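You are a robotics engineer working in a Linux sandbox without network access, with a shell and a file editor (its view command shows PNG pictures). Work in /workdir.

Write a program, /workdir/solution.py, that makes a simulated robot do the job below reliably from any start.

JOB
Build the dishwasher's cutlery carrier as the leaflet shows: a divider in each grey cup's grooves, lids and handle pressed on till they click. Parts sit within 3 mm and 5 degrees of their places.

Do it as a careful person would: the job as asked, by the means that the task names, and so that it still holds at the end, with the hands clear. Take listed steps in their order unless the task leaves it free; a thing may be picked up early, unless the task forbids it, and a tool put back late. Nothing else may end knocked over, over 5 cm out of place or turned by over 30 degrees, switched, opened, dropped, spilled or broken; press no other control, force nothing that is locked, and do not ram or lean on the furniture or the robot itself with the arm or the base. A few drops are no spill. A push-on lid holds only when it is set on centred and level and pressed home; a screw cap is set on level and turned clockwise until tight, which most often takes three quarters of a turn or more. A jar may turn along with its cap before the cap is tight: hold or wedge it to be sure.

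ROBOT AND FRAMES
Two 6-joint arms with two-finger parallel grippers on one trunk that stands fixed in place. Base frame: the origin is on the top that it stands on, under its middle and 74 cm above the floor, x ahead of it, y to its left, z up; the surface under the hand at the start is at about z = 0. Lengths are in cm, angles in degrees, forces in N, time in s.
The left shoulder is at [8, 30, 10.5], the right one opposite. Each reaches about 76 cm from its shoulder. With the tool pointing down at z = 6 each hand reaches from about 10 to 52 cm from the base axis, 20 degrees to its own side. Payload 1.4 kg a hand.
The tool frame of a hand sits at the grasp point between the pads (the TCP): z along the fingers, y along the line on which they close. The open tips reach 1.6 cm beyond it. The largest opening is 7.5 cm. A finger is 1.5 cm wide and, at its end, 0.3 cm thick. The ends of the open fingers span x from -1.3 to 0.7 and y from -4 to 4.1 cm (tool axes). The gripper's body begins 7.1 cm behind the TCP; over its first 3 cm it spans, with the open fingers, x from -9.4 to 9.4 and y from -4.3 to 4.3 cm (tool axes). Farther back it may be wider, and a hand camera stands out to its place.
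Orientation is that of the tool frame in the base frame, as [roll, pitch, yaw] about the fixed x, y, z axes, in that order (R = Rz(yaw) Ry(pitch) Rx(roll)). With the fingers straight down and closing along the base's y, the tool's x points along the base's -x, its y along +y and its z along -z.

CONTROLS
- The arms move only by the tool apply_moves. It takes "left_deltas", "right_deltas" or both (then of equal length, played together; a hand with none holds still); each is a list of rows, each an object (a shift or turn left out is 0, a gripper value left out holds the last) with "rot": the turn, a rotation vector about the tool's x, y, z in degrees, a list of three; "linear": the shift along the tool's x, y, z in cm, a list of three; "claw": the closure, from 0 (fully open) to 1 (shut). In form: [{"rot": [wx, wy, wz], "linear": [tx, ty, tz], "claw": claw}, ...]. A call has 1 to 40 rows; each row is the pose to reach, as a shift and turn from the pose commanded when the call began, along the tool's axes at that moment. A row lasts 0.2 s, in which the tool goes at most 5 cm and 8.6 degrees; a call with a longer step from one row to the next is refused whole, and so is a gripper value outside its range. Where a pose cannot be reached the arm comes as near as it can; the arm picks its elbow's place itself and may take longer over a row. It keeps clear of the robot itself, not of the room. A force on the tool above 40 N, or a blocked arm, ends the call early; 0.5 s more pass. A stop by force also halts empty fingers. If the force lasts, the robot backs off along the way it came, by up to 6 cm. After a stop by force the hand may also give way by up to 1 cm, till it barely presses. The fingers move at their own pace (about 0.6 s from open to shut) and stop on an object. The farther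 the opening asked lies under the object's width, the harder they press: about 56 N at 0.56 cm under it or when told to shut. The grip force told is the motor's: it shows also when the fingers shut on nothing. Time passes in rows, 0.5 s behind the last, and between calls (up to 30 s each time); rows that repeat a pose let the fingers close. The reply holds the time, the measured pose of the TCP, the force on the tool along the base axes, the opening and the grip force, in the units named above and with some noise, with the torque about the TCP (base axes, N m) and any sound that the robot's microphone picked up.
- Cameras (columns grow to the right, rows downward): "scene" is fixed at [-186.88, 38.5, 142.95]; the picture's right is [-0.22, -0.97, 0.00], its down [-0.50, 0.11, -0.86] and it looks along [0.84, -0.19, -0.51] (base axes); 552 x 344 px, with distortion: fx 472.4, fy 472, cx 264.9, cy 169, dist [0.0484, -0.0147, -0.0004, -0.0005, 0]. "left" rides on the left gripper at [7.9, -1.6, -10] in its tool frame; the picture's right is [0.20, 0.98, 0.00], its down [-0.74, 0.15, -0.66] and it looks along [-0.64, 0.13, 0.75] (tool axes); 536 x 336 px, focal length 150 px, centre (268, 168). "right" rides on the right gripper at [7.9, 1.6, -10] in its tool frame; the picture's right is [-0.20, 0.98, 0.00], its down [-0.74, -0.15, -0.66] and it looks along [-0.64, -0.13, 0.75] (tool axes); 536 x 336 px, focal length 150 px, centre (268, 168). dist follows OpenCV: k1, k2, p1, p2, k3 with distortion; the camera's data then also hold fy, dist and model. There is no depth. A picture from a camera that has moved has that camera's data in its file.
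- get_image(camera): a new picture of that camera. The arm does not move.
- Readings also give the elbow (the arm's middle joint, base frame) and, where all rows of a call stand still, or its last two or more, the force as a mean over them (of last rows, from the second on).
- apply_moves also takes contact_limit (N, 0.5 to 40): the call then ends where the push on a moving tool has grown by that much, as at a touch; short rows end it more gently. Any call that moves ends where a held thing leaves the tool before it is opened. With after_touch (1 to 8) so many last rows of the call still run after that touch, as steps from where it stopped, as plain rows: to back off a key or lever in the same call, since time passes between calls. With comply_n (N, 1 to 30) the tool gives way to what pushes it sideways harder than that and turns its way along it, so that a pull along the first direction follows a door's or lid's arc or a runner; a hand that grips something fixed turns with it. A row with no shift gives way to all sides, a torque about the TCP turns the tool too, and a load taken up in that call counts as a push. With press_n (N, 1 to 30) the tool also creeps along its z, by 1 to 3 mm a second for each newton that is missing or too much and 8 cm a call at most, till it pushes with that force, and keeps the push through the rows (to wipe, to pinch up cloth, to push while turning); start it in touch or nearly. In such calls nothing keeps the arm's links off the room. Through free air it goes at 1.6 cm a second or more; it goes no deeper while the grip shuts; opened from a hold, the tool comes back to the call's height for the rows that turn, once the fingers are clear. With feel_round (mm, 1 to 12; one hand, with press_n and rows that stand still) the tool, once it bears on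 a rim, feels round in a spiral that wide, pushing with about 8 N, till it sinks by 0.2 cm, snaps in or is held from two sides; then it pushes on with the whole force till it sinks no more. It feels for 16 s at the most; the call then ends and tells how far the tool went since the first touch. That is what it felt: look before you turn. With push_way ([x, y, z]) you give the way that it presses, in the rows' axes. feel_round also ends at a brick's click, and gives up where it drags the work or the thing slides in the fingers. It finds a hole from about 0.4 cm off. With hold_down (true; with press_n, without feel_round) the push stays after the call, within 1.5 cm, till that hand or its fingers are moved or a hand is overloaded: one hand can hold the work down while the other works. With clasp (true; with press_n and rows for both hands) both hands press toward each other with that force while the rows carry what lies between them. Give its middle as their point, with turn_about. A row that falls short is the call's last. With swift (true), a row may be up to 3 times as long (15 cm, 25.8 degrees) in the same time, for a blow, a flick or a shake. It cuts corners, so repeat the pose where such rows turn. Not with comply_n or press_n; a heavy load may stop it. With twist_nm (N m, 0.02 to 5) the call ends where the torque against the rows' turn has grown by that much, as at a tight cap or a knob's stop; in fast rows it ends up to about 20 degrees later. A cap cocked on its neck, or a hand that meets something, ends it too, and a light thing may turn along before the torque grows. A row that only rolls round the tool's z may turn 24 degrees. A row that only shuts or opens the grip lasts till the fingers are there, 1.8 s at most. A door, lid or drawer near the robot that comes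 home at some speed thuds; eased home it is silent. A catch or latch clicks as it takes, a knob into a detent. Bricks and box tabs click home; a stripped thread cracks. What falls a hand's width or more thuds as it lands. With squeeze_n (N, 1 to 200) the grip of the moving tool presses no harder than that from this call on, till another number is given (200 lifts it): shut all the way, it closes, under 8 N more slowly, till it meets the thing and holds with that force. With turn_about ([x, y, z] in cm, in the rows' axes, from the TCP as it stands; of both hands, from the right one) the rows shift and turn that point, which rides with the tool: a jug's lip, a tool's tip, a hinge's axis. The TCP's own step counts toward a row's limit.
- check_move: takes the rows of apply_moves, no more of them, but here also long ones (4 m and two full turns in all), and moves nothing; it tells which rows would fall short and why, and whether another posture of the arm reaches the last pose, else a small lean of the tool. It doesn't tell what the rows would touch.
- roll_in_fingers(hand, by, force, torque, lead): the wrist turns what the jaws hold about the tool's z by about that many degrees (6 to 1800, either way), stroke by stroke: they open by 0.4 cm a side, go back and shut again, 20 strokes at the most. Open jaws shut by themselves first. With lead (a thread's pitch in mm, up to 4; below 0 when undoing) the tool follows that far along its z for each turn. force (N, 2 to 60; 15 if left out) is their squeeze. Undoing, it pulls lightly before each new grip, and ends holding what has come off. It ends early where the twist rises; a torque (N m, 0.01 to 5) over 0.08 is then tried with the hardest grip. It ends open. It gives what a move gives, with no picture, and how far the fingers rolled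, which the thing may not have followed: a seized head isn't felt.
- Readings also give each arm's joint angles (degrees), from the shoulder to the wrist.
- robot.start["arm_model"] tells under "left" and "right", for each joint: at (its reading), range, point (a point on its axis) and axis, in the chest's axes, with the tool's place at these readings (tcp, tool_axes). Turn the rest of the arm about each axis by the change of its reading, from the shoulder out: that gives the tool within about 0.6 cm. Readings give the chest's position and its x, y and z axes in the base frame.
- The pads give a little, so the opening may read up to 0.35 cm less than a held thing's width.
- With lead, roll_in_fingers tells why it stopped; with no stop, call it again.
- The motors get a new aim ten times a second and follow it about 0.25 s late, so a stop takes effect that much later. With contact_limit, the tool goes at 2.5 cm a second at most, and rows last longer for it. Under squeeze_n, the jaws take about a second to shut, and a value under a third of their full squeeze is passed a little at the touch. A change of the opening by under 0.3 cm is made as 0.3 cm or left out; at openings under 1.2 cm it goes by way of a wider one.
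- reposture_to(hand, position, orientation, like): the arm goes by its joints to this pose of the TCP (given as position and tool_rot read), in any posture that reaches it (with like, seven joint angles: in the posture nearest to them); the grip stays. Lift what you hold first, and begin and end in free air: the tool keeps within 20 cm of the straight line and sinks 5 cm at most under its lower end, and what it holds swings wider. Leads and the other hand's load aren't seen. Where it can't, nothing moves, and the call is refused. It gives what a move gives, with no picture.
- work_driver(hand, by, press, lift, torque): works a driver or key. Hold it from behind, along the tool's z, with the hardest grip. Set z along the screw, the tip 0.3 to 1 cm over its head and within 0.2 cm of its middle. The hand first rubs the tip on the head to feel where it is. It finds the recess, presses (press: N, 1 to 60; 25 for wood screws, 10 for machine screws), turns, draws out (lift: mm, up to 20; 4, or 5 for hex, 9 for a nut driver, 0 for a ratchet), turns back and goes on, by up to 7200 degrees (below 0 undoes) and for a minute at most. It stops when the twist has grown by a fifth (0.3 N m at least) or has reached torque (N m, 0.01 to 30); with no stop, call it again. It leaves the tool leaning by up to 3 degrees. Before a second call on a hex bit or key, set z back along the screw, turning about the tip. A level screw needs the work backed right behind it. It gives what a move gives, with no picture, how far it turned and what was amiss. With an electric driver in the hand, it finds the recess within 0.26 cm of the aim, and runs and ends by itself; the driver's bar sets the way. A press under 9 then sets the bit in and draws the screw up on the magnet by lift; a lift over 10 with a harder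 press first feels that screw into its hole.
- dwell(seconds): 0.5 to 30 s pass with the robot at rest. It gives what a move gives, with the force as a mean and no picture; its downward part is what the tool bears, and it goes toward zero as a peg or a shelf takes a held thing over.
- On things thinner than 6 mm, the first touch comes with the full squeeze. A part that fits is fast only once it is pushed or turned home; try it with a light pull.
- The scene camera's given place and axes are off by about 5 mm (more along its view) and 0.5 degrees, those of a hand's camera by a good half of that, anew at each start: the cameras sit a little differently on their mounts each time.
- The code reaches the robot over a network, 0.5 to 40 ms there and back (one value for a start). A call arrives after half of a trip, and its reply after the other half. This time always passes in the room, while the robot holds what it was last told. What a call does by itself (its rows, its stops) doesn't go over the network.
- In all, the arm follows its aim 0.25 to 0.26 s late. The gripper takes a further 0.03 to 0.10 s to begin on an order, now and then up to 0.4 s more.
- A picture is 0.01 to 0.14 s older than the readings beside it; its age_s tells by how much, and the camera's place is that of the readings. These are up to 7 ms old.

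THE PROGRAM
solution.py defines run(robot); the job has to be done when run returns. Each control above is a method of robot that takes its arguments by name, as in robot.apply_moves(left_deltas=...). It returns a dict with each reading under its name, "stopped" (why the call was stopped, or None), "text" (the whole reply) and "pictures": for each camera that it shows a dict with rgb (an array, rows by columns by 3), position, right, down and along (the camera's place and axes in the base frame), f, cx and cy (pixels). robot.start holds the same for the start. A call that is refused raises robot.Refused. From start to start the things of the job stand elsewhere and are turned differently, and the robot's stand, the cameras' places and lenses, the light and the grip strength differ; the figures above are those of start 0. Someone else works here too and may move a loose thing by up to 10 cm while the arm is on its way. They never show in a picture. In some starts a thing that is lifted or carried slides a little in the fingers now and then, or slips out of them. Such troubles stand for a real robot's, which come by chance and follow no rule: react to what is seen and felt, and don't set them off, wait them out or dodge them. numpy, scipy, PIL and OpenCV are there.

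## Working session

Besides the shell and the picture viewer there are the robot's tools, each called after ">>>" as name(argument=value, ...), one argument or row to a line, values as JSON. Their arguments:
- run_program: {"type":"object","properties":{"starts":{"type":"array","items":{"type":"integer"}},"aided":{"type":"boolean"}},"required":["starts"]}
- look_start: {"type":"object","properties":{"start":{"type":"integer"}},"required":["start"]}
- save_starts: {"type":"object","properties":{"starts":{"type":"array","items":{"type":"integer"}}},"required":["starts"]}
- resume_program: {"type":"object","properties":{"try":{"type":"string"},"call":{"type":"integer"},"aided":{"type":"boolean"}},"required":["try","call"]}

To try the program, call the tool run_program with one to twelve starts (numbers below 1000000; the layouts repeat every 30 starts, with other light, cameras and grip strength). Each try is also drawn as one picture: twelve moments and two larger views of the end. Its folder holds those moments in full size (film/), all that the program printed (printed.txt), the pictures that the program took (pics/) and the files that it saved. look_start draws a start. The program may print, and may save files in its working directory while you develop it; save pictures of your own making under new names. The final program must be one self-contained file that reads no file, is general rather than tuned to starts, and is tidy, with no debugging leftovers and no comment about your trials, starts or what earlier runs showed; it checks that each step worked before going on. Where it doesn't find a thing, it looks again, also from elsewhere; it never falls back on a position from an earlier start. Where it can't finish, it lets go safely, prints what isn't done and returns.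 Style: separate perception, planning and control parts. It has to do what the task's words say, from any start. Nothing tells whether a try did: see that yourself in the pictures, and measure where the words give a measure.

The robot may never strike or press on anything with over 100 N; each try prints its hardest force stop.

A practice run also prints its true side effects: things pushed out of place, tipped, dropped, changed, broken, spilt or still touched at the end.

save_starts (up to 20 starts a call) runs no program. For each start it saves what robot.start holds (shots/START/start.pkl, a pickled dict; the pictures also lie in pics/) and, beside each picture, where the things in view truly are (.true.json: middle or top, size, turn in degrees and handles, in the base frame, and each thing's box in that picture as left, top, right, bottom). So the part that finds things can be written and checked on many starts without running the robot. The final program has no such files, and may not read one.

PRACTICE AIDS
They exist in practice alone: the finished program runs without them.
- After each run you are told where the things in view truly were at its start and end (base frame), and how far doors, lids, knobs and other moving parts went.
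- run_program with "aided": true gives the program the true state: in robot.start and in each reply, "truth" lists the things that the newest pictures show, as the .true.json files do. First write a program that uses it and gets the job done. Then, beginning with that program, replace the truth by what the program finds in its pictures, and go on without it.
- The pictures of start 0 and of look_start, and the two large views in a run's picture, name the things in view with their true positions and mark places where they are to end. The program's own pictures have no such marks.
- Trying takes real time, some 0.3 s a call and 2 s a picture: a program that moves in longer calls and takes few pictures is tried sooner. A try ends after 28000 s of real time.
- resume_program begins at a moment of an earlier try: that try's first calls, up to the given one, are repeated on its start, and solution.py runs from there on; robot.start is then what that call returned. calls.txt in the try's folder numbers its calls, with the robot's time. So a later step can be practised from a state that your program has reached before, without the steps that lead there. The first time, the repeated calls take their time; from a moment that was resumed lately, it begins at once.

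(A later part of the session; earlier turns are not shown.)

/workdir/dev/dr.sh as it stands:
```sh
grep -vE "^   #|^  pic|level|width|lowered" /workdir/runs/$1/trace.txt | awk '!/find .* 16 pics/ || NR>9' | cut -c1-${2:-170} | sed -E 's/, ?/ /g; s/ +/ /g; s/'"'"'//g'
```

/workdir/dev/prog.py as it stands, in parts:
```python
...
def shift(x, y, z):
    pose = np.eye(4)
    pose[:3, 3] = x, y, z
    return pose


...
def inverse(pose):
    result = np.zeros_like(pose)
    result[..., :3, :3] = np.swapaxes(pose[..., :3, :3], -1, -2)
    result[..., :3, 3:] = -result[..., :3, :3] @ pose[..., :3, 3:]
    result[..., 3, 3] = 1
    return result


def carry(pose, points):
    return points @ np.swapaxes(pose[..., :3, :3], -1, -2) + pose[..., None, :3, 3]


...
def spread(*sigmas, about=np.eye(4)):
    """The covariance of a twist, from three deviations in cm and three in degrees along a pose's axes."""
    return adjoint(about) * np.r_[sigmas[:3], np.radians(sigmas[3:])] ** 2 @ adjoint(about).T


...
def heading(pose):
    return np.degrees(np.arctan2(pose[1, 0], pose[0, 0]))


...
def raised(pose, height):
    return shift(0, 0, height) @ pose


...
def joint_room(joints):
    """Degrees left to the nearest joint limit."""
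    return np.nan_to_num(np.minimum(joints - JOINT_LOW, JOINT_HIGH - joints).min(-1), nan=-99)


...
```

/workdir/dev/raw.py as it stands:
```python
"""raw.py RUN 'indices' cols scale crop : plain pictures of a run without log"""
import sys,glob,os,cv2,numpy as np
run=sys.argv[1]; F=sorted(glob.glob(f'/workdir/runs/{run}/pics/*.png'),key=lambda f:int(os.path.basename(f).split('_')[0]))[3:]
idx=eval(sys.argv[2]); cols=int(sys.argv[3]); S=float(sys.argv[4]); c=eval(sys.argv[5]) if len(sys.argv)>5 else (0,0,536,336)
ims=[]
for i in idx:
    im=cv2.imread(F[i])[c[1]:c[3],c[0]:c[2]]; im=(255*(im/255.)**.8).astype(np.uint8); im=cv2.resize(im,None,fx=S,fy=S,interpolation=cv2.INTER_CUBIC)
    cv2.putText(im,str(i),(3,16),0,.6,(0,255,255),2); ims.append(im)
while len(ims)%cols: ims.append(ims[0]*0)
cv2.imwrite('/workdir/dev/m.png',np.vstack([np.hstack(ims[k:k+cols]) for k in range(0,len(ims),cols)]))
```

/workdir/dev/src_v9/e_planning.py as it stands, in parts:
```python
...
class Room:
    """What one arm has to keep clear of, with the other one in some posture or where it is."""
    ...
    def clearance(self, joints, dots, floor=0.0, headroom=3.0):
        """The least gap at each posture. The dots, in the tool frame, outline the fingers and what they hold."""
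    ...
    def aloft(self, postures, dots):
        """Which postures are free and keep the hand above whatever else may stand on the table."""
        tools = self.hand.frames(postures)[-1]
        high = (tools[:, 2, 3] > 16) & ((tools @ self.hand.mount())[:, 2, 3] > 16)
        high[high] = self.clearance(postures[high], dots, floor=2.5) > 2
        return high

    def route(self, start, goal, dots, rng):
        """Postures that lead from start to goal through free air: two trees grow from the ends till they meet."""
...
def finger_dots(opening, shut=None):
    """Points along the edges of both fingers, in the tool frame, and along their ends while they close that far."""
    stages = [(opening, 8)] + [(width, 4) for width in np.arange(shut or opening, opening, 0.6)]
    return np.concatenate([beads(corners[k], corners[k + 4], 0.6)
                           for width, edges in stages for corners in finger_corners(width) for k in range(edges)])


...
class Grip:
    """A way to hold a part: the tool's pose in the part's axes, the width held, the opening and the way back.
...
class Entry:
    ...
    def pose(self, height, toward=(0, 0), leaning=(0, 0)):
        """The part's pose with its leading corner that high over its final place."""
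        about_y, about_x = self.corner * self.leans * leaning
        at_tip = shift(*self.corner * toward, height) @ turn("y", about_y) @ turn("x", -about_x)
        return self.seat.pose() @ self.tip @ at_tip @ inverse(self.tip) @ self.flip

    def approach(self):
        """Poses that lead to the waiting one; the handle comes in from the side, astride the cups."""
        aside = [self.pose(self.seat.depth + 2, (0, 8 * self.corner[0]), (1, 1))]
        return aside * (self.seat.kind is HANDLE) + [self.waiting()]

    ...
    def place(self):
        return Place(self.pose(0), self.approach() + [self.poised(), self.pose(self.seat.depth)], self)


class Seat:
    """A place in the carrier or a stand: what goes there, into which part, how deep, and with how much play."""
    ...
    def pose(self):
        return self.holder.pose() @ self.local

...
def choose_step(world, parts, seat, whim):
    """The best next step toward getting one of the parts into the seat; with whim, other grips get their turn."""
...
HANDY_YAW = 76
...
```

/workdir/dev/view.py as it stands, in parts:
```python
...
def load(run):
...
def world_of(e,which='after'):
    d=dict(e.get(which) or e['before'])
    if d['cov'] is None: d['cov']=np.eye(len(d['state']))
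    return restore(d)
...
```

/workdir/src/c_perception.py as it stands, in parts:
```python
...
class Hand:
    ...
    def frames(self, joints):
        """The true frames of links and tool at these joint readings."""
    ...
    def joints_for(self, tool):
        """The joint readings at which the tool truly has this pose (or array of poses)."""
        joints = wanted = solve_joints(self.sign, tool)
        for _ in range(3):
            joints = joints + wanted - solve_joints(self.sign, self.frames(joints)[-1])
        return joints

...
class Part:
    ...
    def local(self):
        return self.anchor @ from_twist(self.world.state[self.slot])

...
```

View /workdir/dev/m.png

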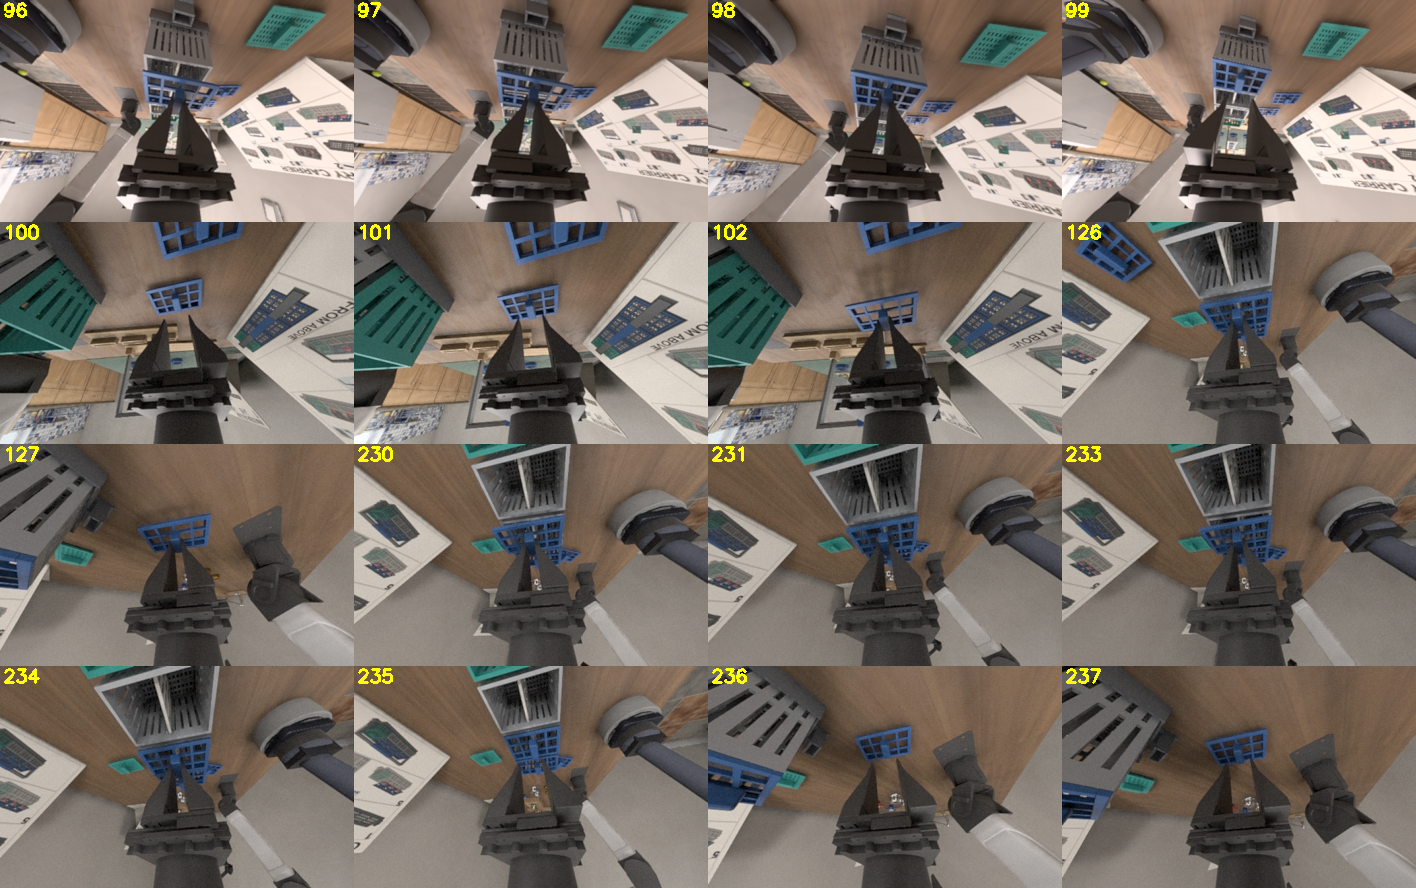

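>>> run_program(
  starts=[107,95,104],
  aided=true,
)

```text
start 107: the program ran to its end; ended at 616 s after 357 calls; force stops 0; side effects: none; picture: runs/023_start107/film.png
truly, at the start (base frame, cm): carrier frame middle [22.6, -14.5, 1.8], turned 100.0 degrees; cutlery cup middle [34.0, 12.3, 5.0], turned -74.0 degrees; cutlery cup middle [40.1, 23.1, 5.0], turned -10.0 degrees; divider middle [25.6, -35.8, 5.7], turned -1.0 degrees; cutlery cup middle [22.7, 22.5, 5.0], turned 77.0 degrees; divider middle [33.4, -35.9, 5.7], turned -1.0 degrees; small-parts cup middle [53.7, 12.2, 5.0], turned 128.0 degrees; slotted lid middle [37.3, -25.3, 1.3], turned -82.0 degrees; slotted lid middle [39.5, -6.2, 1.3], turned -76.0 degrees; slotted lid middle [40.1, -15.3, 1.3], turned -80.0 degrees; mesh lid middle [39.9, 2.9, 1.3], turned -87.0 degrees; carrier handle middle [34.7, -44.9, 10.1], turned -6.0 degrees; hot handle middle [38.9, 34.0, 1.3], turned -70.0 degrees; bell cover middle [29.9, 35.0, 1.4], turned -90.0 degrees; dome nut middle [46.4, 39.0, 1.1], turned -90.0 degrees; cold handle middle [38.9, 44.0, 1.3], turned -35.0 degrees
truly, at the end (base frame, cm): carrier frame middle [21.2, -10.3, 1.8], turned 87.0 degrees; cutlery cup middle [21.3, -7.1, 5.4], turned -93.0 degrees; divider middle [21.0, -13.4, 5.2], turned 87.0 degrees; cutlery cup middle [21.6, -1.0, 5.4], turned -93.0 degrees; divider middle [21.3, -7.1, 5.2], turned 87.0 degrees; cutlery cup middle [21.0, -13.4, 5.4], turned 86.0 degrees; divider middle [21.7, -0.9, 5.2], turned 87.0 degrees; small-parts cup middle [20.7, -19.6, 5.4], turned 86.0 degrees; slotted lid middle [21.3, -7.1, 11.1], turned 87.0 degrees; slotted lid middle [21.6, -1.0, 11.1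], turned -93.0 degrees; slotted lid middle [21.0, -13.4, 11.1], turned -94.0 degrees; mesh lid middle [20.7, -19.6, 11.1], turned -94.0 degrees; carrier handle middle [21.2, -10.3, 9.3], turned 87.0 degrees; bonnet nut middle [22.4, 35.0, 0.8], turned -90.0 degrees; bell cover middle [29.9, 35.0, 1.4], turned -90.0 degrees; bonnet nut middle [22.4, 43.5, 0.8], turned -90.0 degrees
Setback: no way to seat a divider
The carrier is built.
calls 357 sim 616.3 real 1159 cpu 109

start 95: the program ran to its end; ended at 578 s after 350 calls; force stops 0; side effects: none; picture: runs/023_start95/film.png
truly, at the start (base frame, cm): carrier frame middle [20.6, -10.0, 1.8], turned -94.0 degrees; cutlery cup middle [9.9, 11.0, 5.0], turned 83.0 degrees; divider middle [26.6, -33.5, 5.7], turned 0.0 degrees; cutlery cup middle [39.7, 24.3, 5.0], turned -107.0 degrees; divider middle [34.4, -33.5, 5.7], turned 0.0 degrees; cutlery cup middle [23.9, 23.8, 5.0], turned 171.0 degrees; divider middle [42.2, -33.7, 5.7], turned 0.0 degrees; small-parts cup middle [42.2, 12.4, 5.0], turned 66.0 degrees; slotted lid middle [41.3, -24.2, 1.3], turned -75.0 degrees; slotted lid middle [39.4, -5.9, 1.3], turned -102.0 degrees; slotted lid middle [36.8, -15.1, 1.3], turned -80.0 degrees; mesh lid middle [44.9, 2.8, 1.3], turned -90.0 degrees; carrier handle middle [33.3, -44.5, 10.1], turned -9.0 degrees; hot handle middle [38.9, 34.0, 1.3], turned -70.0 degrees; divider stand middle [34.4, -33.5, 1.5], turned 0.0 degrees; bell cover middle [29.9, 35.0, 1.4], turned -90.0 degrees
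truly, at the end (base frame, cm): carrier frame middle [20.5, -10.0, 1.8], turned -94.0 degrees; cutlery cup middle [20.7, -6.9, 5.4], turned 87.0 degrees; divider middle [20.3, -13.1, 5.2], turned 86.0 degrees; cutlery cup middle [21.1, -0.7, 5.4], turned -94.0 degrees; divider middle [21.1, -0.6, 5.2], turned 87.0 degrees; cutlery cup middle [20.3, -13.1, 5.4], turned 86.0 degrees; divider middle [20.7, -6.9, 5.2], turned 87.0 degrees; small-parts cup middle [19.9, -19.4, 5.4], turned 87.0 degrees; slotted lid middle [20.3, -13.1, 11.1], turned 86.0 degrees; slotted lid middle [21.1, -0.7, 11.1], turned -94.0 degrees; slotted lid middle [20.7, -6.9, 11.1], turned -94.0 degrees; mesh lid middle [19.9, -19.4, 11.1], turned -93.0 degrees; carrier handle middle [20.5, -10.0, 9.3], turned 86.0 degrees; bonnet nut middle [22.4, 35.0, 0.8], turned -90.0 degrees; bell cover middle [29.9, 35.0, 1.4], turned -90.0 degrees; bonnet nut middle [22.4, 43.5, 0.8], turned -90.0 degrees
Setback: the green cup is not where it was
Setback: out of the right arm's reach
The carrier is built.
calls 350 sim 578.0 real 1093 cpu 98

start 104: the program ran to its end; ended at 978 s after 596 calls; force stops 0; side effects: none; picture: runs/023_start104/film.png
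truly, at the start (base frame, cm): carrier frame middle [22.9, -12.8, 1.8], turned 62.0 degrees; cutlery cup middle [27.7, 15.8, 5.0], turned 173.0 degrees; divider middle [28.5, -34.7, 5.7], turned 2.0 degrees; cutlery cup middle [40.7, 22.4, 5.0], turned -87.0 degrees; divider middle [36.3, -34.4, 5.7], turned 2.0 degrees; cutlery cup middle [15.4, 20.5, 5.0], turned -166.0 degrees; divider middle [44.1, -34.1, 5.7], turned 2.0 degrees; small-parts cup middle [42.4, 12.6, 5.0], turned 110.0 degrees; slotted lid middle [41.6, -24.4, 1.3], turned -82.0 degrees; slotted lid middle [43.2, -6.2, 1.3], turned -86.0 degrees; slotted lid middle [42.5, -15.6, 1.3], turned -85.0 degrees; mesh lid middle [41.1, 1.6, 1.3], turned -89.0 degrees; carrier handle middle [33.3, -45.1, 10.1], turned 3.0 degrees; bell cover middle [29.9, 35.0, 1.4], turned -90.0 degrees; divider stand middle [36.3, -34.4, 1.5], turned 2.0 degrees; hot handle middle [38.9, 34.0, 1.3], turned -70.0 degrees
truly, at the end (base frame, cm): carrier frame middle [21.6, -10.6, 1.8], turned 66.0 degrees; cutlery cup middle [22.9, -7.8, 5.4], turned 66.0 degrees; divider middle [20.3, -13.4, 5.2], turned -114.0 degrees; cutlery cup middle [25.4, -2.2, 5.4], turned -114.0 degrees; divider middle [22.9, -7.8, 5.2], turned 66.0 degrees; cutlery cup middle [20.3, -13.4, 5.4], turned -114.0 degrees; divider middle [25.4, -2.2, 5.2], turned 66.0 degrees; small-parts cup middle [17.8, -19.2, 5.4], turned 66.0 degrees; slotted lid middle [20.3, -13.4, 11.1], turned -114.0 degrees; slotted lid middle [22.9, -7.8, 11.1], turned -114.0 degrees; slotted lid middle [25.4, -2.2, 11.1], turned -114.0 degrees; mesh lid middle [17.8, -19.2, 11.1], turned -114.0 degrees; carrier handle middle [21.6, -10.6, 9.3], turned 66.0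 degrees; bonnet nut middle [22.4, 35.0, 0.8], turned -90.0 degrees; bell cover middle [29.9, 35.0, 1.4], turned -90.0 degrees; bonnet nut middle [22.4, 43.5, 0.8], turned -90.0 degrees
Setback: the grey cup is not where it was
Setback: no free way for the right arm
Setback: no free way for the right arm
Setback: no free way for the right arm
Setback: no free way for the right arm
Setback: no free way for the right arm
Setback: the divider does not go in
Setback: the divider does not go in
Setback: the divider does not go in
Setback: the divider does not go in
Setback: missed the divider
The carrier is built.
calls 596 sim 977.9 real 1786 cpu 159
```

```bash
cd /workdir && bash dev/dr.sh 023_start104 150 | tail -n +10; echo ------; bash dev/dr.sh 023_start95 150 | tail -n +10; echo -----; bash dev/dr.sh 023_start107 150 | tail -n +10
```

```text
[246.9 #125] green cup right cost 2.22 [ 0. -4.35 8.9 ] [-1 1]
[258.1 #133] SETBACK Setback(no free way for the right arm)
[258.1 #133] green cup right cost 1.21 [ 0.01 -4.35 8.8 ] [-1 1]
[258.1 #133] SETBACK Setback(no free way for the right arm)
[258.1 #133] green cup right cost 0.49 [ 0.01 -4.35 8.8 ] [16. 6.]
[276.0 #139] green cup right cost 3.15 [ 0. -4.35 8.9 ] [-1 1]
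[284.5 #147] SETBACK Setback(no free way for the right arm)
[284.5 #147] green cup right cost 1.21 [ 0.05 -4.35 8.78] [-1 1]
[284.5 #147] SETBACK Setback(no free way for the right arm)
[284.5 #147] green cup right cost 1.21 [ 0.05 -4.35 8.78] [-1 1]
[284.5 #147] SETBACK Setback(no free way for the right arm)
[284.5 #147] green cup right cost 0.49 [ 0.05 -4.35 8.78] [ 30. -24.]
[308.2 #153] green cup right cost 3.06 [ 0. -4.35 9.4 ] [-1 1]
CHECKPOINT 173 divider
[334.2 #173] divider right cost 1.95 [0. 0. 8.2] [-1 1]
[368.4 #195] divider right cost 2.07 [0. 0. 8.2] [-1 1]
[400.6 #216] divider right cost 2.35 [0. 0. 8.2] [-1 1]
[421.1 #231] attempt failed
[429.9 #238] attempt failed
[438.9 #245] attempt failed
[447.7 #252] attempt failed
[451.0 #254] SETBACK Setback(the divider does not go in)
[451.0 #254] divider right cost 1.48 [ 0.53 -0.04 8.62] [-1 1]
 SLIP grey_cup2 [-0.14 0.15 0.66 1.63 2.36 1.22]
[459.9 #262] attempt failed
[469.3 #269] attempt failed
[478.3 #276] attempt failed
[487.2 #283] attempt failed
[490.3 #285] SETBACK Setback(the divider does not go in)
[490.3 #285] divider right cost 0.64 [ 0.66 -0.07 8.43] [-1 1]
[507.6 #295] attempt failed
 SLIP handle_stand0 [ 0.13 -1. -0. 0. -0. -0.67]
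[521.6 #303] attempt failed
[537.0 #312] attempt failed
[551.4 #320] attempt failed
[554.5 #322] SETBACK Setback(the divider does not go in)
[554.5 #322] divider right cost 2.24 [ 0.88 -0.1 8.53] [-1 1]
[565.1 #329] attempt failed
 SLIP grey_cup1 [-0.08 0.07 0.85 -0.44 0.61 2.93]
 SLIP frame0 [ 0.38 -0.08 0. 0.03 -0.03 1.44]
[574.6 #336] attempt failed
[585.4 #344] attempt failed
[594.6 #351] attempt failed
[598.0 #353] SETBACK Setback(the divider does not go in)
[598.0 #353] hand over divider left 7.21 False [ 0. -0. 0.2] [29.92 8.32 28.01]
 SLIP grey_cup1 [ 0.28 0.37 0.46 -1.79 2.41 -3.13]
[620.9 #365] hand over divider right 1.89 False [0. 0. 8.2] [30.86 9.77 23.99]
[639.6 #377] SETBACK Setback(missed the divider)
[646.6 #378] hand over divider right 2.16 False [0. 0. 8.2] [29.06 7.58 24.17]
[666.7 #390] divider right cost 0.69 [0.26 0.05 8.16] [1 1]
[688.1 #403] push home grey cup 1.10 1.69
[702.3 #413] push home grey cup 0.48 2.29
[716.6 #424] haul grey cup right 1.57 [25.71 -1.51]
[733.7 #435] divider right cost 3.78 [0. 0. 8.2] [-1 1]
CHECKPOINT 458 slotted lid
[768.2 #458] slotted lid right cost 2.33 [0. 0. 2.8] [-1 1]
 SLIP frame0 [-0.18 0.05 -0.01 -0.01 0.02 0.18]
[805.8 #484] slotted lid right cost 2.36 [0. 0. 2.8] [-1 1]
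[842.0 #509] slotted lid right cost 2.63 [0. 0. 2.8] [1 1]
[876.8 #534] mesh lid right cost 3.31 [0. 0. 2.8] [1 1]
CHECKPOINT 559 handle
[913.7 #559] handle right cost 2.57 [ 0. 0. 16.5] [-1 1]
 SLIP handle0 [-0.36 0.01 0.04 -0.06 2.13 -0.51]
------
[227.3 #117] SETBACK Setback("out of the right arms reach")
[227.3 #117] green cup right cost 0.45 [ 0.04 -4.35 9.14] [34. 14.]
[235.7 #123] green cup right cost 2.94 [ 0. -4.35 8.9 ] [-1 1]
CHECKPOINT 143 divider
[262.0 #143] divider right cost 1.73 [0. 0. 8.2] [-1 1]
[297.3 #166] divider right cost 1.85 [0. 0. 8.2] [-1 1]
[333.4 #189] divider right cost 2.25 [0. 0. 8.2] [-1 1]
CHECKPOINT 212 slotted lid
[368.9 #212] slotted lid right cost 1.82 [0. 0. 2.8] [-1 1]
[403.2 #236] slotted lid right cost 2.04 [0. 0. 2.8] [1 1]
[437.4 #261] slotted lid right cost 2.32 [0. 0. 2.8] [1 1]
[476.2 #286] mesh lid right cost 3.43 [0. 0. 2.8] [1 1]
CHECKPOINT 312 handle
[512.7 #312] handle right cost 2.21 [ 0. 0. 16.5] [-1 1]
-----
[275.6 #152] haul green cup right 1.61 [ 21.32 -19.21]
[293.2 #162] divider right cost 2.86 [0. 0. 8.2] [-1 1]
[327.1 #184] SETBACK Setback(no way to seat a divider)
 find divider_stand0 True 3 pics [0.36 0.10 0.13] [ 26.2 -35.92] -1 err [ 0.6 -0.12] 1s
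[344.2 #193] divider right cost 4.38 [0. 0. 8.7] None
[358.5 #201] hand over divider left 4.01 False [ 0. -0. 0.7] [31.58 4.3 24.23]
[383.7 #213] divider left cost 3.31 [-0.08 0.02 0.88] [1 1]
CHECKPOINT 227 slotted lid
[410.3 #227] slotted lid left cost 1.96 [0. 0. 2.8] [1 1]
[450.1 #251] slotted lid right cost 2.50 [0. 0. 2.8] [-1 1]
[486.7 #275] slotted lid right cost 2.89 [0. 0. 2.8] [1 1]
[519.5 #298] mesh lid right cost 4.85 [0. 0. 2.8] [1 1]
CHECKPOINT 322 handle
[553.1 #322] handle right cost 2.86 [ 0. 0. 16.5] [-1 1]
```

```bash
cd /workdir && grep -vE "^   #" runs/023_start104/trace.txt | awk '/^\[368.4/,/^\[451.0/' | cut -c1-230 | sed -E 's/ +/ /g'
```

```text
[368.4 #195] divider right cost 2.07 [0. 0. 8.2] [-1 1]
 pic74 #197 t=371.9 r jump 0.11 0.27 divider1:0.74/60/0.75 e=[ 0.63 0.01 -0.04] 0.1 tilt 0.3/0 others 0.75 0.49 0.71 0.69 0.76
 pic75 #199 t=373.6 r jump 0.11 0.25 divider1:0.77/62/0.75 e=[ 0.65 -0.02 -0.04] 0.3 tilt 0.2/0 others 0.72 0.73 0.82 0.42 0.73
[377.3 #201] width 0.23
 pic76 #203 t=379.0 r jump 0.09 0.12 divider1:0.82/61/0.61 e=[ 0.65 -0.04 0.03] 1.4 tilt 0.5/1 others 0.71 0.69 0.82 0.40 0.72
 pic77 #205 t=382.4 r jump 0.07 0.06 divider1:0.71/56/0.61 e=[ 0.43 -0.02 0.3 ] 1.1 tilt 11.9/12 grey_cup0:0.79/238/0.69 e=[ 0.56 0.04 -0.02] 0.1 tilt 0.1/0 others 0.71 0.00 0.73 0.82
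 pic78 #207 t=383.8 r jump 0.03 0.09 divider1:0.71/53/0.61 e=[ 0.43 -0.07 0.32] 1.1 tilt 11.8/12 grey_cup0:0.79/240/0.69 e=[ 0.56 0.04 -0.02] 0.1 tilt 0.1/0 others 0.72 0.00 0.73 0.75
 pic79 #210 t=389.0 r jump 0.06 0.14 divider1:0.66/46/0.55 e=[ 0.39 -0.05 0.39] 1.2 tilt 0.5/1 grey_cup0:0.77/256/0.70 e=[ 0.56 0.13 -0.02] 1.1 tilt 0.1/0 others 0.00 0.69 0.68 0.72
[389.0 #210] level 8.85 8.78 [-0.15 0.03 8.76 -0.04 0.51 0.14]
 pic80 #212 t=393.4 r jump 0.03 0.04 divider1:0.73/39/0.48 e=[ 0.38 -0.12 0.35] 0.9 tilt 0.5/0 grey_cup0:0.77/253/0.70 e=[ 0.46 0.03 -0.02] 1.1 tilt 0.1/0 others 0.00 0.69 0.72 0.76
[393.4 #212] level 7.75 7.74 [-0.12 0.07 7.72 0.09 0.41 -0.13]
[397.5 #213] lowered 0.36
 pic81 #216 t=400.6 r jump 0.06 0.16 divider1:0.81/20/0.28 BAD e=[ 0.46 0.03 -0.07] 1.1 tilt 0.1/0 others 0.73 0.00 0.77 0.67 0.79
[400.6 #216] divider right cost 2.35 [0. 0. 8.2] [-1 1]
 pic82 #218 t=403.8 r jump 0.08 0.11 divider0:0.76/60/0.75 e=[ 0.71 -0.13 -0.04] 1.2 tilt 0.1/0 others 0.69 0.65 0.00 0.74 0.66
 pic83 #220 t=405.4 r jump 0.12 0.20 divider0:0.73/62/0.75 e=[ 0.7 -0.12 -0.04] 1.2 tilt 0.1/0 others 0.76 0.64 0.00 0.77 0.74
[409.2 #222] width 0.23
 pic84 #224 t=410.9 r jump 0.03 0.22 divider0:0.81/59/0.60 e=[ 0.56 -0.17 0.05] 0.6 tilt 0.1/0 others 0.65 0.20!handle_stand0/148/0.7 0.64 0.86 0.52
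 pic85 #226 t=414.4 r jump 0.13 0.34 divider0:0.61/55/0.60 e=[ 0.42 -0.29 0.53] 1.3 tilt 11.8/13 grey_cup2:0.78/244/0.70 e=[ 0.49 -0.24 -0.01] 0.9 tilt 0.1/0 others 0.00 0.75 0.69 0.80
 pic86 #228 t=415.9 r jump 0.04 0.09 divider0:0.70/54/0.61 e=[ 0.33 -0.37 0.46] 0.6 tilt 11.6/13 grey_cup2:0.79/233/0.70 e=[ 0.49 -0.23 -0.02] 0.9 tilt 0.1/0 others 0.00 0.75 0.68 0.80
 pic87 #231 t=421.1 r jump 0.28 0.55 divider0:0.62/57/0.61 e=[ 0.24 -0.52 0.33] 1.2 tilt 1.7/4 grey_cup2:0.57/269/0.71 e=[ 0.4 -0.3 -0.22] 0.9 tilt 0.1/4 others 0.00 0.62 0.52 0.57
[421.1 #231] level 8.85 9.97 [ 0.07 0. 9.9 -0.56 -1.67 0.3 ]
[421.1 #231] attempt failed
 pic88 #233 t=423.2 r jump 0.14 0.34 divider0:0.73/55/0.61 e=[ 0.27 -0.45 0.35] 1.1 tilt 11.9/14 grey_cup2:0.78/240/0.70 e=[ 0.41 -0.2 -0.02] -0.3 tilt 0.1/0 others 0.00 0.74 0.67 0.81
 pic89 #235 t=424.6 r jump 0.04 0.12 divider0:0.71/56/0.62 e=[ 0.16 -0.46 0.4 ] 0.6 tilt 11.9/14 grey_cup2:0.78/245/0.69 e=[ 0.39 -0.17 -0.02] -0.2 tilt 0.1/0 others 0.00 0.74 0.65 0.80
 pic90 #238 t=429.9 r jump 0.11 0.28 divider0:0.67/57/0.62 e=[ 0.19 -0.49 0.28] 0.9 tilt 1.3/4 grey_cup2:0.49/271/0.71 e=[ 0.3 -0.37 -0.22] 0.8 tilt 0.1/4 others 0.00 0.62 0.72 0.72
[429.9 #238] level 8.85 9.91 [ 0.2 -0.09 9.85 -0.61 -1.28 0.1 ]
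[429.9 #238] attempt failed
 pic91 #240 t=432.2 r jump 0.08 0.16 divider0:0.64/56/0.62 e=[ 0.13 -0.63 0.76] 0.9 tilt 11.3/13 grey_cup2:0.79/246/0.70 e=[ 0.4 -0.14 -0.02] 0.6 tilt 0.1/0 others 0.00 0.76 0.69 0.82
 pic92 #242 t=433.7 r jump 0.03 0.06 divider0:0.69/56/0.64 e=[ 0.13 -0.58 0.64] 0.5 tilt 12.1/13 grey_cup2:0.78/253/0.69 e=[ 0.43 -0.13 -0.02] 0.6 tilt 0.1/0 others 0.00 0.74 0.66 0.80
 pic93 #245 t=438.9 r jump 0.20 0.38 divider0:0.65/58/0.65 e=[ 0.04 -0.67 0.51] 0.6 tilt 2.2/5 grey_cup2:0.60/286/0.71 e=[ 0.34 -0.25 -0.22] 0.7 tilt 0.1/3 others 0.00 0.63 0.61 0.49
[438.9 #245] level 8.85 10.18 [ 0.27 -0.12 10.09 -0.83 -2.17 -0.14]
[438.9 #245] attempt failed
 pic94 #247 t=441.0 r jump 0.09 0.24 divider0:0.71/58/0.66 e=[ 0.06 -0.6 0.44] 0.9 tilt 12.8/14 grey_cup2:0.79/259/0.70 e=[ 0.39 -0.22 -0.02] -0.3 tilt 0.1/0 others 0.00 0.77 0.68 0.83
 pic95 #249 t=442.5 r jump 0.02 0.06 divider0:0.73/61/0.67 e=[ 0.06 -0.54 0.46] 0.6 tilt 12.0/13 grey_cup2:0.79/242/0.69 e=[ 0.38 -0.2 -0.02] -0.2 tilt 0.1/0 others 0.00 0.75 0.67 0.80
 pic96 #252 t=447.7 r jump 0.05 0.16 divider0:0.65/61/0.67 e=[ 0.15 -0.49 0.36] 0.8 tilt 2.2/3 grey_cup2:0.48/281/0.71 e=[ 0.19 -0.31 -0.22] 0.8 tilt 0.1/4 others 0.00 0.63 0.70 0.74
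[447.7 #252] level 8.85 10.04 [ 0.38 0.01 9.94 -0.42 -2.21 -0.02]
[447.7 #252] attempt failed
[451.0 #254] SETBACK Setback('the divider does not go in')
```

```bash
cd /workdir && grep -vE "^   #" runs/023_start104/trace.txt | awk '/find grey_cup2/,/^\[258.1/' | cut -c1-200 | sed -E 's/ +/ /g' | head -80
```

```text
 find grey_cup2 True 16 pics ['0.66', '0.09', '0.13'] [15.46 20.37] 15 err [ 0.06 -0.13] 6s
CHECKPOINT 36 grey cup
[63.5 #36] grey cup left cost 1.34 [2.75 2. 8.9 ] [1 1]
 pic16 #38 t=95.9 l jump 0.23 0.22 grey_cup1:0.18/314/0.93 BAD e=[-7.07 -5.33 0. ] 2.6 tilt 0.0/0 others 0.83 0.84 0.79 0.81 0.77
[95.9 #38] SETBACK Setback('the grey cup is not where it was')
 pic18 #41 t=100.7 l jump 0.13 0.30 others 0.80 0.80 0.84 0.84 0.76 0.80
 pic20 #44 t=107.3 l jump 0.18 0.38 others 0.77 0.80 0.82 0.00 0.00 0.00
 pic22 #47 t=111.1 l jump 0.11 0.30 others 0.82 0.77 0.79 0.75 0.81 0.93
 find grey_cup1 True 3 pics ['0.70', '0.21', '0.09', '0.54', '0.54', '0.23', '0.53', '0.09', '0.09', '0.55', '0.55', '0.01'] [47.81 27.75] 92 err [0.01 0.05] 5s
[111.1 #47] grey cup left cost 1.51 [2.75 2. 8.9 ] [1 1]
 pic23 #49 t=121.6 l jump 0.12 0.20 grey_cup1:0.84/311/0.93 e=[0.02 0.05 0. ] 0.6 tilt 0.0/0 others 0.82 0.80 0.00 0.00 0.00
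 pic24 #51 t=123.2 l jump 0.02 0.02 grey_cup1:0.83/338/0.92 e=[0.01 0.05 0. ] 0.6 tilt 0.0/0 others 0.82 0.79 0.00 0.00 0.00
[127.1 #53] width 0.23
 pic25 #55 t=128.8 l jump 0.09 0.28 grey_cup1:0.85/305/0.65 e=[-0.04 0.12 -0.1 ] 0.3 tilt 0.5/0 others 0.82 0.81 0.00 0.00 0.00
 pic26 #57 t=134.7 l jump 0.13 0.28 grey_cup1:0.84/301/0.65 e=[ 0.31 -0.05 0.07] 0.7 tilt 9.6/9 frame0:0.75/290/0.67 e=[ 0.41 -0.03 -0. ] 0.4 tilt 0.0/0 others 0.76 0.84 0.85 0.86
 pic27 #60 t=137.4 l jump 0.05 0.09 grey_cup1:0.83/301/0.65 e=[0.32 0.05 0.03] 0.3 tilt 9.2/9 frame0:0.76/315/0.69 e=[ 0.4 -0.04 -0. ] 0.4 tilt 0.0/0 others 0.76 0.83 0.83 0.85
 pic28 #63 t=143.0 l jump 0.03 0.11 grey_cup1:0.81/277/0.57 e=[ 0.28 -0.05 0.06] 0.5 tilt 0.3/0 frame0:0.78/352/0.66 e=[ 0.31 -0.12 -0. ] 0.4 tilt 0.0/0 others 0.76 0.81 0.80 0.78
[143.0 #63] level 1.50 1.48 [ 0.04 0.06 1.46 0.03 -0.31 0.14]
[144.7 #64] lowered 0.04
 pic29 #67 t=147.8 l jump 0.06 0.08 grey_cup1:0.82/308/0.83 e=[ 0.32 -0.03 0.05] 0.3 tilt 0.1/0 others 0.78 0.77 0.83 0.77 0.79
[152.0 #68] grey cup right cost 3.18 [2.75 2. 8.9 ] [-1 1]
 pic30 #70 t=156.6 r jump 0.60 0.80 grey_cup0:0.75/388/0.94 e=[ 0.13 -0.03 0. ] 0.6 tilt 0.0/0 others 0.67 0.71 0.85 0.00 0.00
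 pic31 #72 t=158.3 r jump 0.05 0.09 grey_cup0:0.77/391/0.91 e=[ 0.13 -0.03 0. ] 0.6 tilt 0.0/0 others 0.70 0.73 0.83 0.00 0.00
[162.3 #74] width 0.25
 pic32 #76 t=163.9 r jump 0.19 0.34 grey_cup0:0.75/332/0.67 e=[ 0.16 -0.01 0.03] 0.5 tilt 0.1/0 others 0.72 0.73 0.89 0.00 0.00
 pic33 #78 t=173.7 r jump 0.16 0.38 grey_cup0:0.73/333/0.68 e=[ 0.32 0.04 -0.03] 0.0 tilt 8.9/9 frame0:0.75/363/0.40 e=[ 0.3 -0.07 0. ] 0.3 tilt 0.0/0 others 0.70 0.74 0.76 0.00
 pic34 #80 t=175.3 r jump 0.07 0.10 grey_cup0:0.74/333/0.68 e=[ 0.31 -0.01 0.05] 0.2 tilt 8.8/9 frame0:0.75/356/0.43 e=[ 0.3 -0.06 0. ] 0.3 tilt 0.0/0 others 0.71 0.74 0.00 0.77
 pic35 #84 t=182.0 r jump 0.10 0.17 grey_cup0:0.73/330/0.67 e=[0.36 0.09 0.05] 0.3 tilt 0.1/0 frame0:0.74/353/0.43 e=[0.39 0.04 0. ] 0.3 tilt 0.0/0 others 0.71 0.73 0.00 0.00
[182.0 #84] level 1.50 1.46 [-0.03 0.03 1.45 0.02 0.13 -0.01]
[183.7 #85] lowered -0.02
 pic36 #88 t=186.8 r jump 0.05 0.18 grey_cup0:0.76/374/0.87 e=[0.34 0.09 0.04] 0.2 tilt 0.0/0 others 0.72 0.74 0.83 0.70 0.00
[186.8 #88] grey cup right cost 4.28 [ 0. -4.35 8.9 ] [-1 1]
 pic37 #90 t=190.1 r jump 0.17 0.57 grey_cup2:0.74/380/0.97 e=[ 0.12 -0.02 0. ] 0.8 tilt 0.0/0 others 0.60 0.71 0.71 0.78 0.65
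 pic38 #92 t=191.9 r jump 0.09 0.21 grey_cup2:0.73/375/0.96 e=[ 0.12 -0.03 0. ] 0.8 tilt 0.0/0 others 0.69 0.72 0.72 0.78 0.72
[195.8 #94] width 0.23
 pic39 #96 t=197.5 r jump 0.09 0.24 grey_cup2:0.77/356/0.77 e=[ 0.18 -0.13 -0.07] -0.0 tilt 0.5/0 others 0.71 0.71 0.71 0.69 0.79
 pic40 #98 t=205.4 r jump 0.14 0.18 grey_cup2:0.75/358/0.77 e=[ 0.43 0.03 -0.09] 0.7 tilt 9.2/9 frame0:0.63/172/0.15 e=[0.39 0.04 0. ] 0.2 tilt 0.0/0 others 0.00 0.00 0.70 0.65
 pic41 #101 t=208.1 r jump 0.06 0.29 grey_cup2:0.73/357/0.77 e=[ 0.43 0.05 -0.04] 0.8 tilt 9.7/10 frame0:0.60/167/0.14 e=[0.39 0.04 0. ] 0.2 tilt 0.0/0 others 0.00 0.00 0.71 0.66
 pic42 #105 t=214.6 r jump 0.05 0.13 grey_cup2:0.73/321/0.65 e=[ 0.46 0.02 -0.1 ] 1.0 tilt 0.1/0 frame0:0.63/225/0.16 e=[0.39 0.04 0. ] 0.2 tilt 0.0/0 others 0.55 0.67 0.70 0.68
[214.6 #105] level 1.50 1.51 [ 0.01 -0. 1.5 0.03 0.12 -0.21]
[216.3 #106] lowered -0.07
 pic43 #109 t=219.4 r jump 0.06 0.19 grey_cup2:0.75/306/0.82 e=[ 0.46 0.01 -0.05] 1.0 tilt 0.0/0 others 0.72 0.67 0.76 0.70 0.46
CHECKPOINT 109 green cup
[225.0 #110] green cup left cost 5.69 [ 2.75 -2. 8.9 ] [22. 10.]
 pic44 #112 t=227.9 l jump 0.02 0.09 green_cup0:0.81/340/0.97 e=[ 0.22 0.11 -0. ] -0.0 tilt 0.0/0 others 0.83 0.80 0.95 0.00 0.00
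 pic45 #114 t=229.6 l jump 0.15 0.21 green_cup0:0.80/369/0.97 e=[ 0.22 0.12 -0. ] -0.0 tilt 0.0/0 others 0.82 0.82 0.94 0.00 0.00
[233.8 #116] width 0.23
 pic46 #118 t=235.6 l jump 0.06 0.11 green_cup0:0.80/413/0.81 e=[0.16 0.07 0.01] 0.6 tilt 0.3/0 others 0.93 0.81 0.90 0.00 0.00
 pic47 #120 t=238.3 l jump 0.09 0.52 green_cup0:0.81/393/0.81 e=[ 0.18 0.03 -0. ] 0.8 tilt 2.6/3 others 0.80 0.82 0.88 0.87 0.76
 pic48 #124 t=243.5 l jump 0.03 0.26 green_cup0:0.82/318/0.97 e=[ 0.18 -0.02 -0. ] 0.5 tilt 0.0/0 others 0.78 0.79 0.90 0.87 0.78
[246.9 #125] green cup right cost 2.22 [ 0. -4.35 8.9 ] [-1 1]
 pic49 #127 t=250.8 r jump 0.20 0.25 green_cup0:0.80/359/0.97 e=[ 0.19 -0.01 -0. ] 0.4 tilt 0.0/0 others 0.72 0.57 0.77 0.81 0.66
 pic50 #129 t=252.5 r jump 0.05 0.07 green_cup0:0.77/398/0.96 e=[ 0.19 -0. -0. ] 0.4 tilt 0.0/0 others 0.71 0.59 0.73 0.74 0.79
[256.4 #131] width 0.23
 pic51 #133 t=258.1 r jump 0.10 0.14 green_cup0:0.80/399/0.76 e=[ 0.31 -0.03 0.02] 0.2 tilt 0.5/0 others 0.72 0.66 0.75 0.73 0.77
[258.1 #133] SETBACK Setback('no free way for the right arm')
```

```bash
cd /workdir && python3 dev/raw.py 022_start107 "[105,159+1,160+1,228,231,234]" 3 3 "(190,60,350,190)"
```

```text
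(no output)
```

View /workdir/dev/m.png

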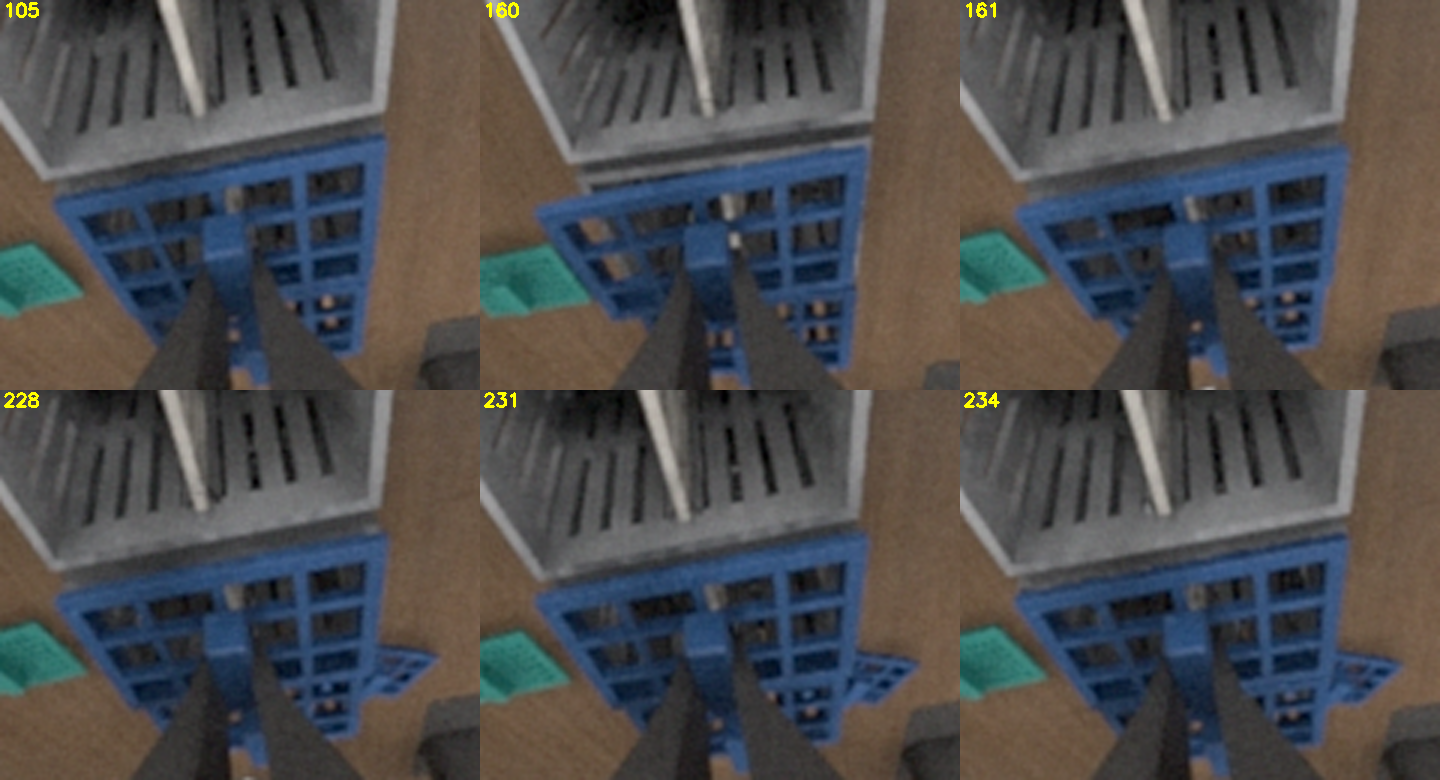

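```bash
cd /workdir/dev && cat > t_way.py <<'E'
from view import *
P=load('023_start104'); e=P[51]; w=world_of(e); h=w.hands['right']; part=w.load(h)
frame=w.all(FRAME)[0]
way=np.sign(np.cos(np.radians(heading(frame.pose())-HANDY_YAW)))
seat=Seat(GREEN_CUP,frame,shift(way*BAY_PITCH*-1.5,0,FRAME_FLOOR),FRAME_WALL-FRAME_FLOOR,spread(0.06,0.07,0.02,0.1,0.1,0.6))
h.grip=Grip(GREEN_CUP,inverse(part.local()),.3,2.6)
st=choose_step(w,[part],seat,0); print(st.cost,st.place.entry.corner)
goal=h.joints_for(st.place.entry.approach()[0]@inverse(part.local()))
dots=np.concatenate([finger_dots(h.opening),carry(part.local(),part.kind.dots)])
room=Room(w,h); print(h.joints.round(0),goal.round(0),room.clearance(np.array([h.joints,goal]),dots,floor=2.5), part.pose()[:3,3])
for seed in range(8):
    t0=time.time()
    try: r=room.route(h.joints,goal,dots,np.random.default_rng(seed)); print(seed,len(r),'%.1f'%(time.time()-t0))
    except Setback as s: print(seed,s,'%.1f'%(time.time()-t0))
rng=np.random.default_rng(0); start=h.joints
vias = (start + rng.uniform(-0.1, 1.1, (500, 6)) * (goal - start)+ rng.normal(0, 1, (500, 6)) * [8, 10, 10, 10, 15, 20]+ rng.uniform(0, 1, (500, 6)) * [0, -30, -10, -30, 0, 0])
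vias = np.clip(vias, JOINT_LOW + 4, JOINT_HIGH - 4); print(room.aloft(vias,dots).sum())
for name,q in (('start',start),('goal',goal)):
    T=h.frames(q)[-1]
    qs=h.joints_for(np.array([raised(T,z) for z in (0,1,2,4,6,8,10,12)])); print(name,room.clearance(qs,dots,floor=2.5).round(2),joint_room(qs).round(0))
E
python3 t_way.py; diff <(sed -n '/def route/,/raise Setback/p' src_v7/e_planning.py) <(sed -n '/def route/,/raise Setback/p' ../src/e_planning.py)
```

```text
1.2070940912391055 [-1  1]
[61. 31. 66. 70. 90. -1.] [ 15. -34. 125.  72.  75. -47.] [0.28 1.01] [21.9  10.03  2.82]
0 4 3.0
1 4 4.7
2 no free way for the right arm 4.8
3 4 3.4
4 4 3.3
5 4 2.8
6 no free way for the right arm 5.3
7 no free way for the right arm 5.6
329
start [0.28 1.28 2.28 4.   4.   4.    nan  nan] [ 18.  15.  12.   7.  -0. -10. -99. -99.]
goal [1.01 1.18 1.18 1.18 1.41 3.02 4.   4.  ] [16. 14. 12.  8.  4. -0. -4. -9.]
22c22,23
<         vias = (start + rng.uniform(-0.1, 1.1, (500, 6)) * (goal - start) + rng.normal(0, 1, (500, 6)) * [8, 10, 10, 10, 15, 20]
---
>         vias = (start + rng.uniform(-0.1, 1.1, (500, 6)) * (goal - start)
>                 + rng.normal(0, 1, (500, 6)) * [8, 10, 10, 10, 15, 20]
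```

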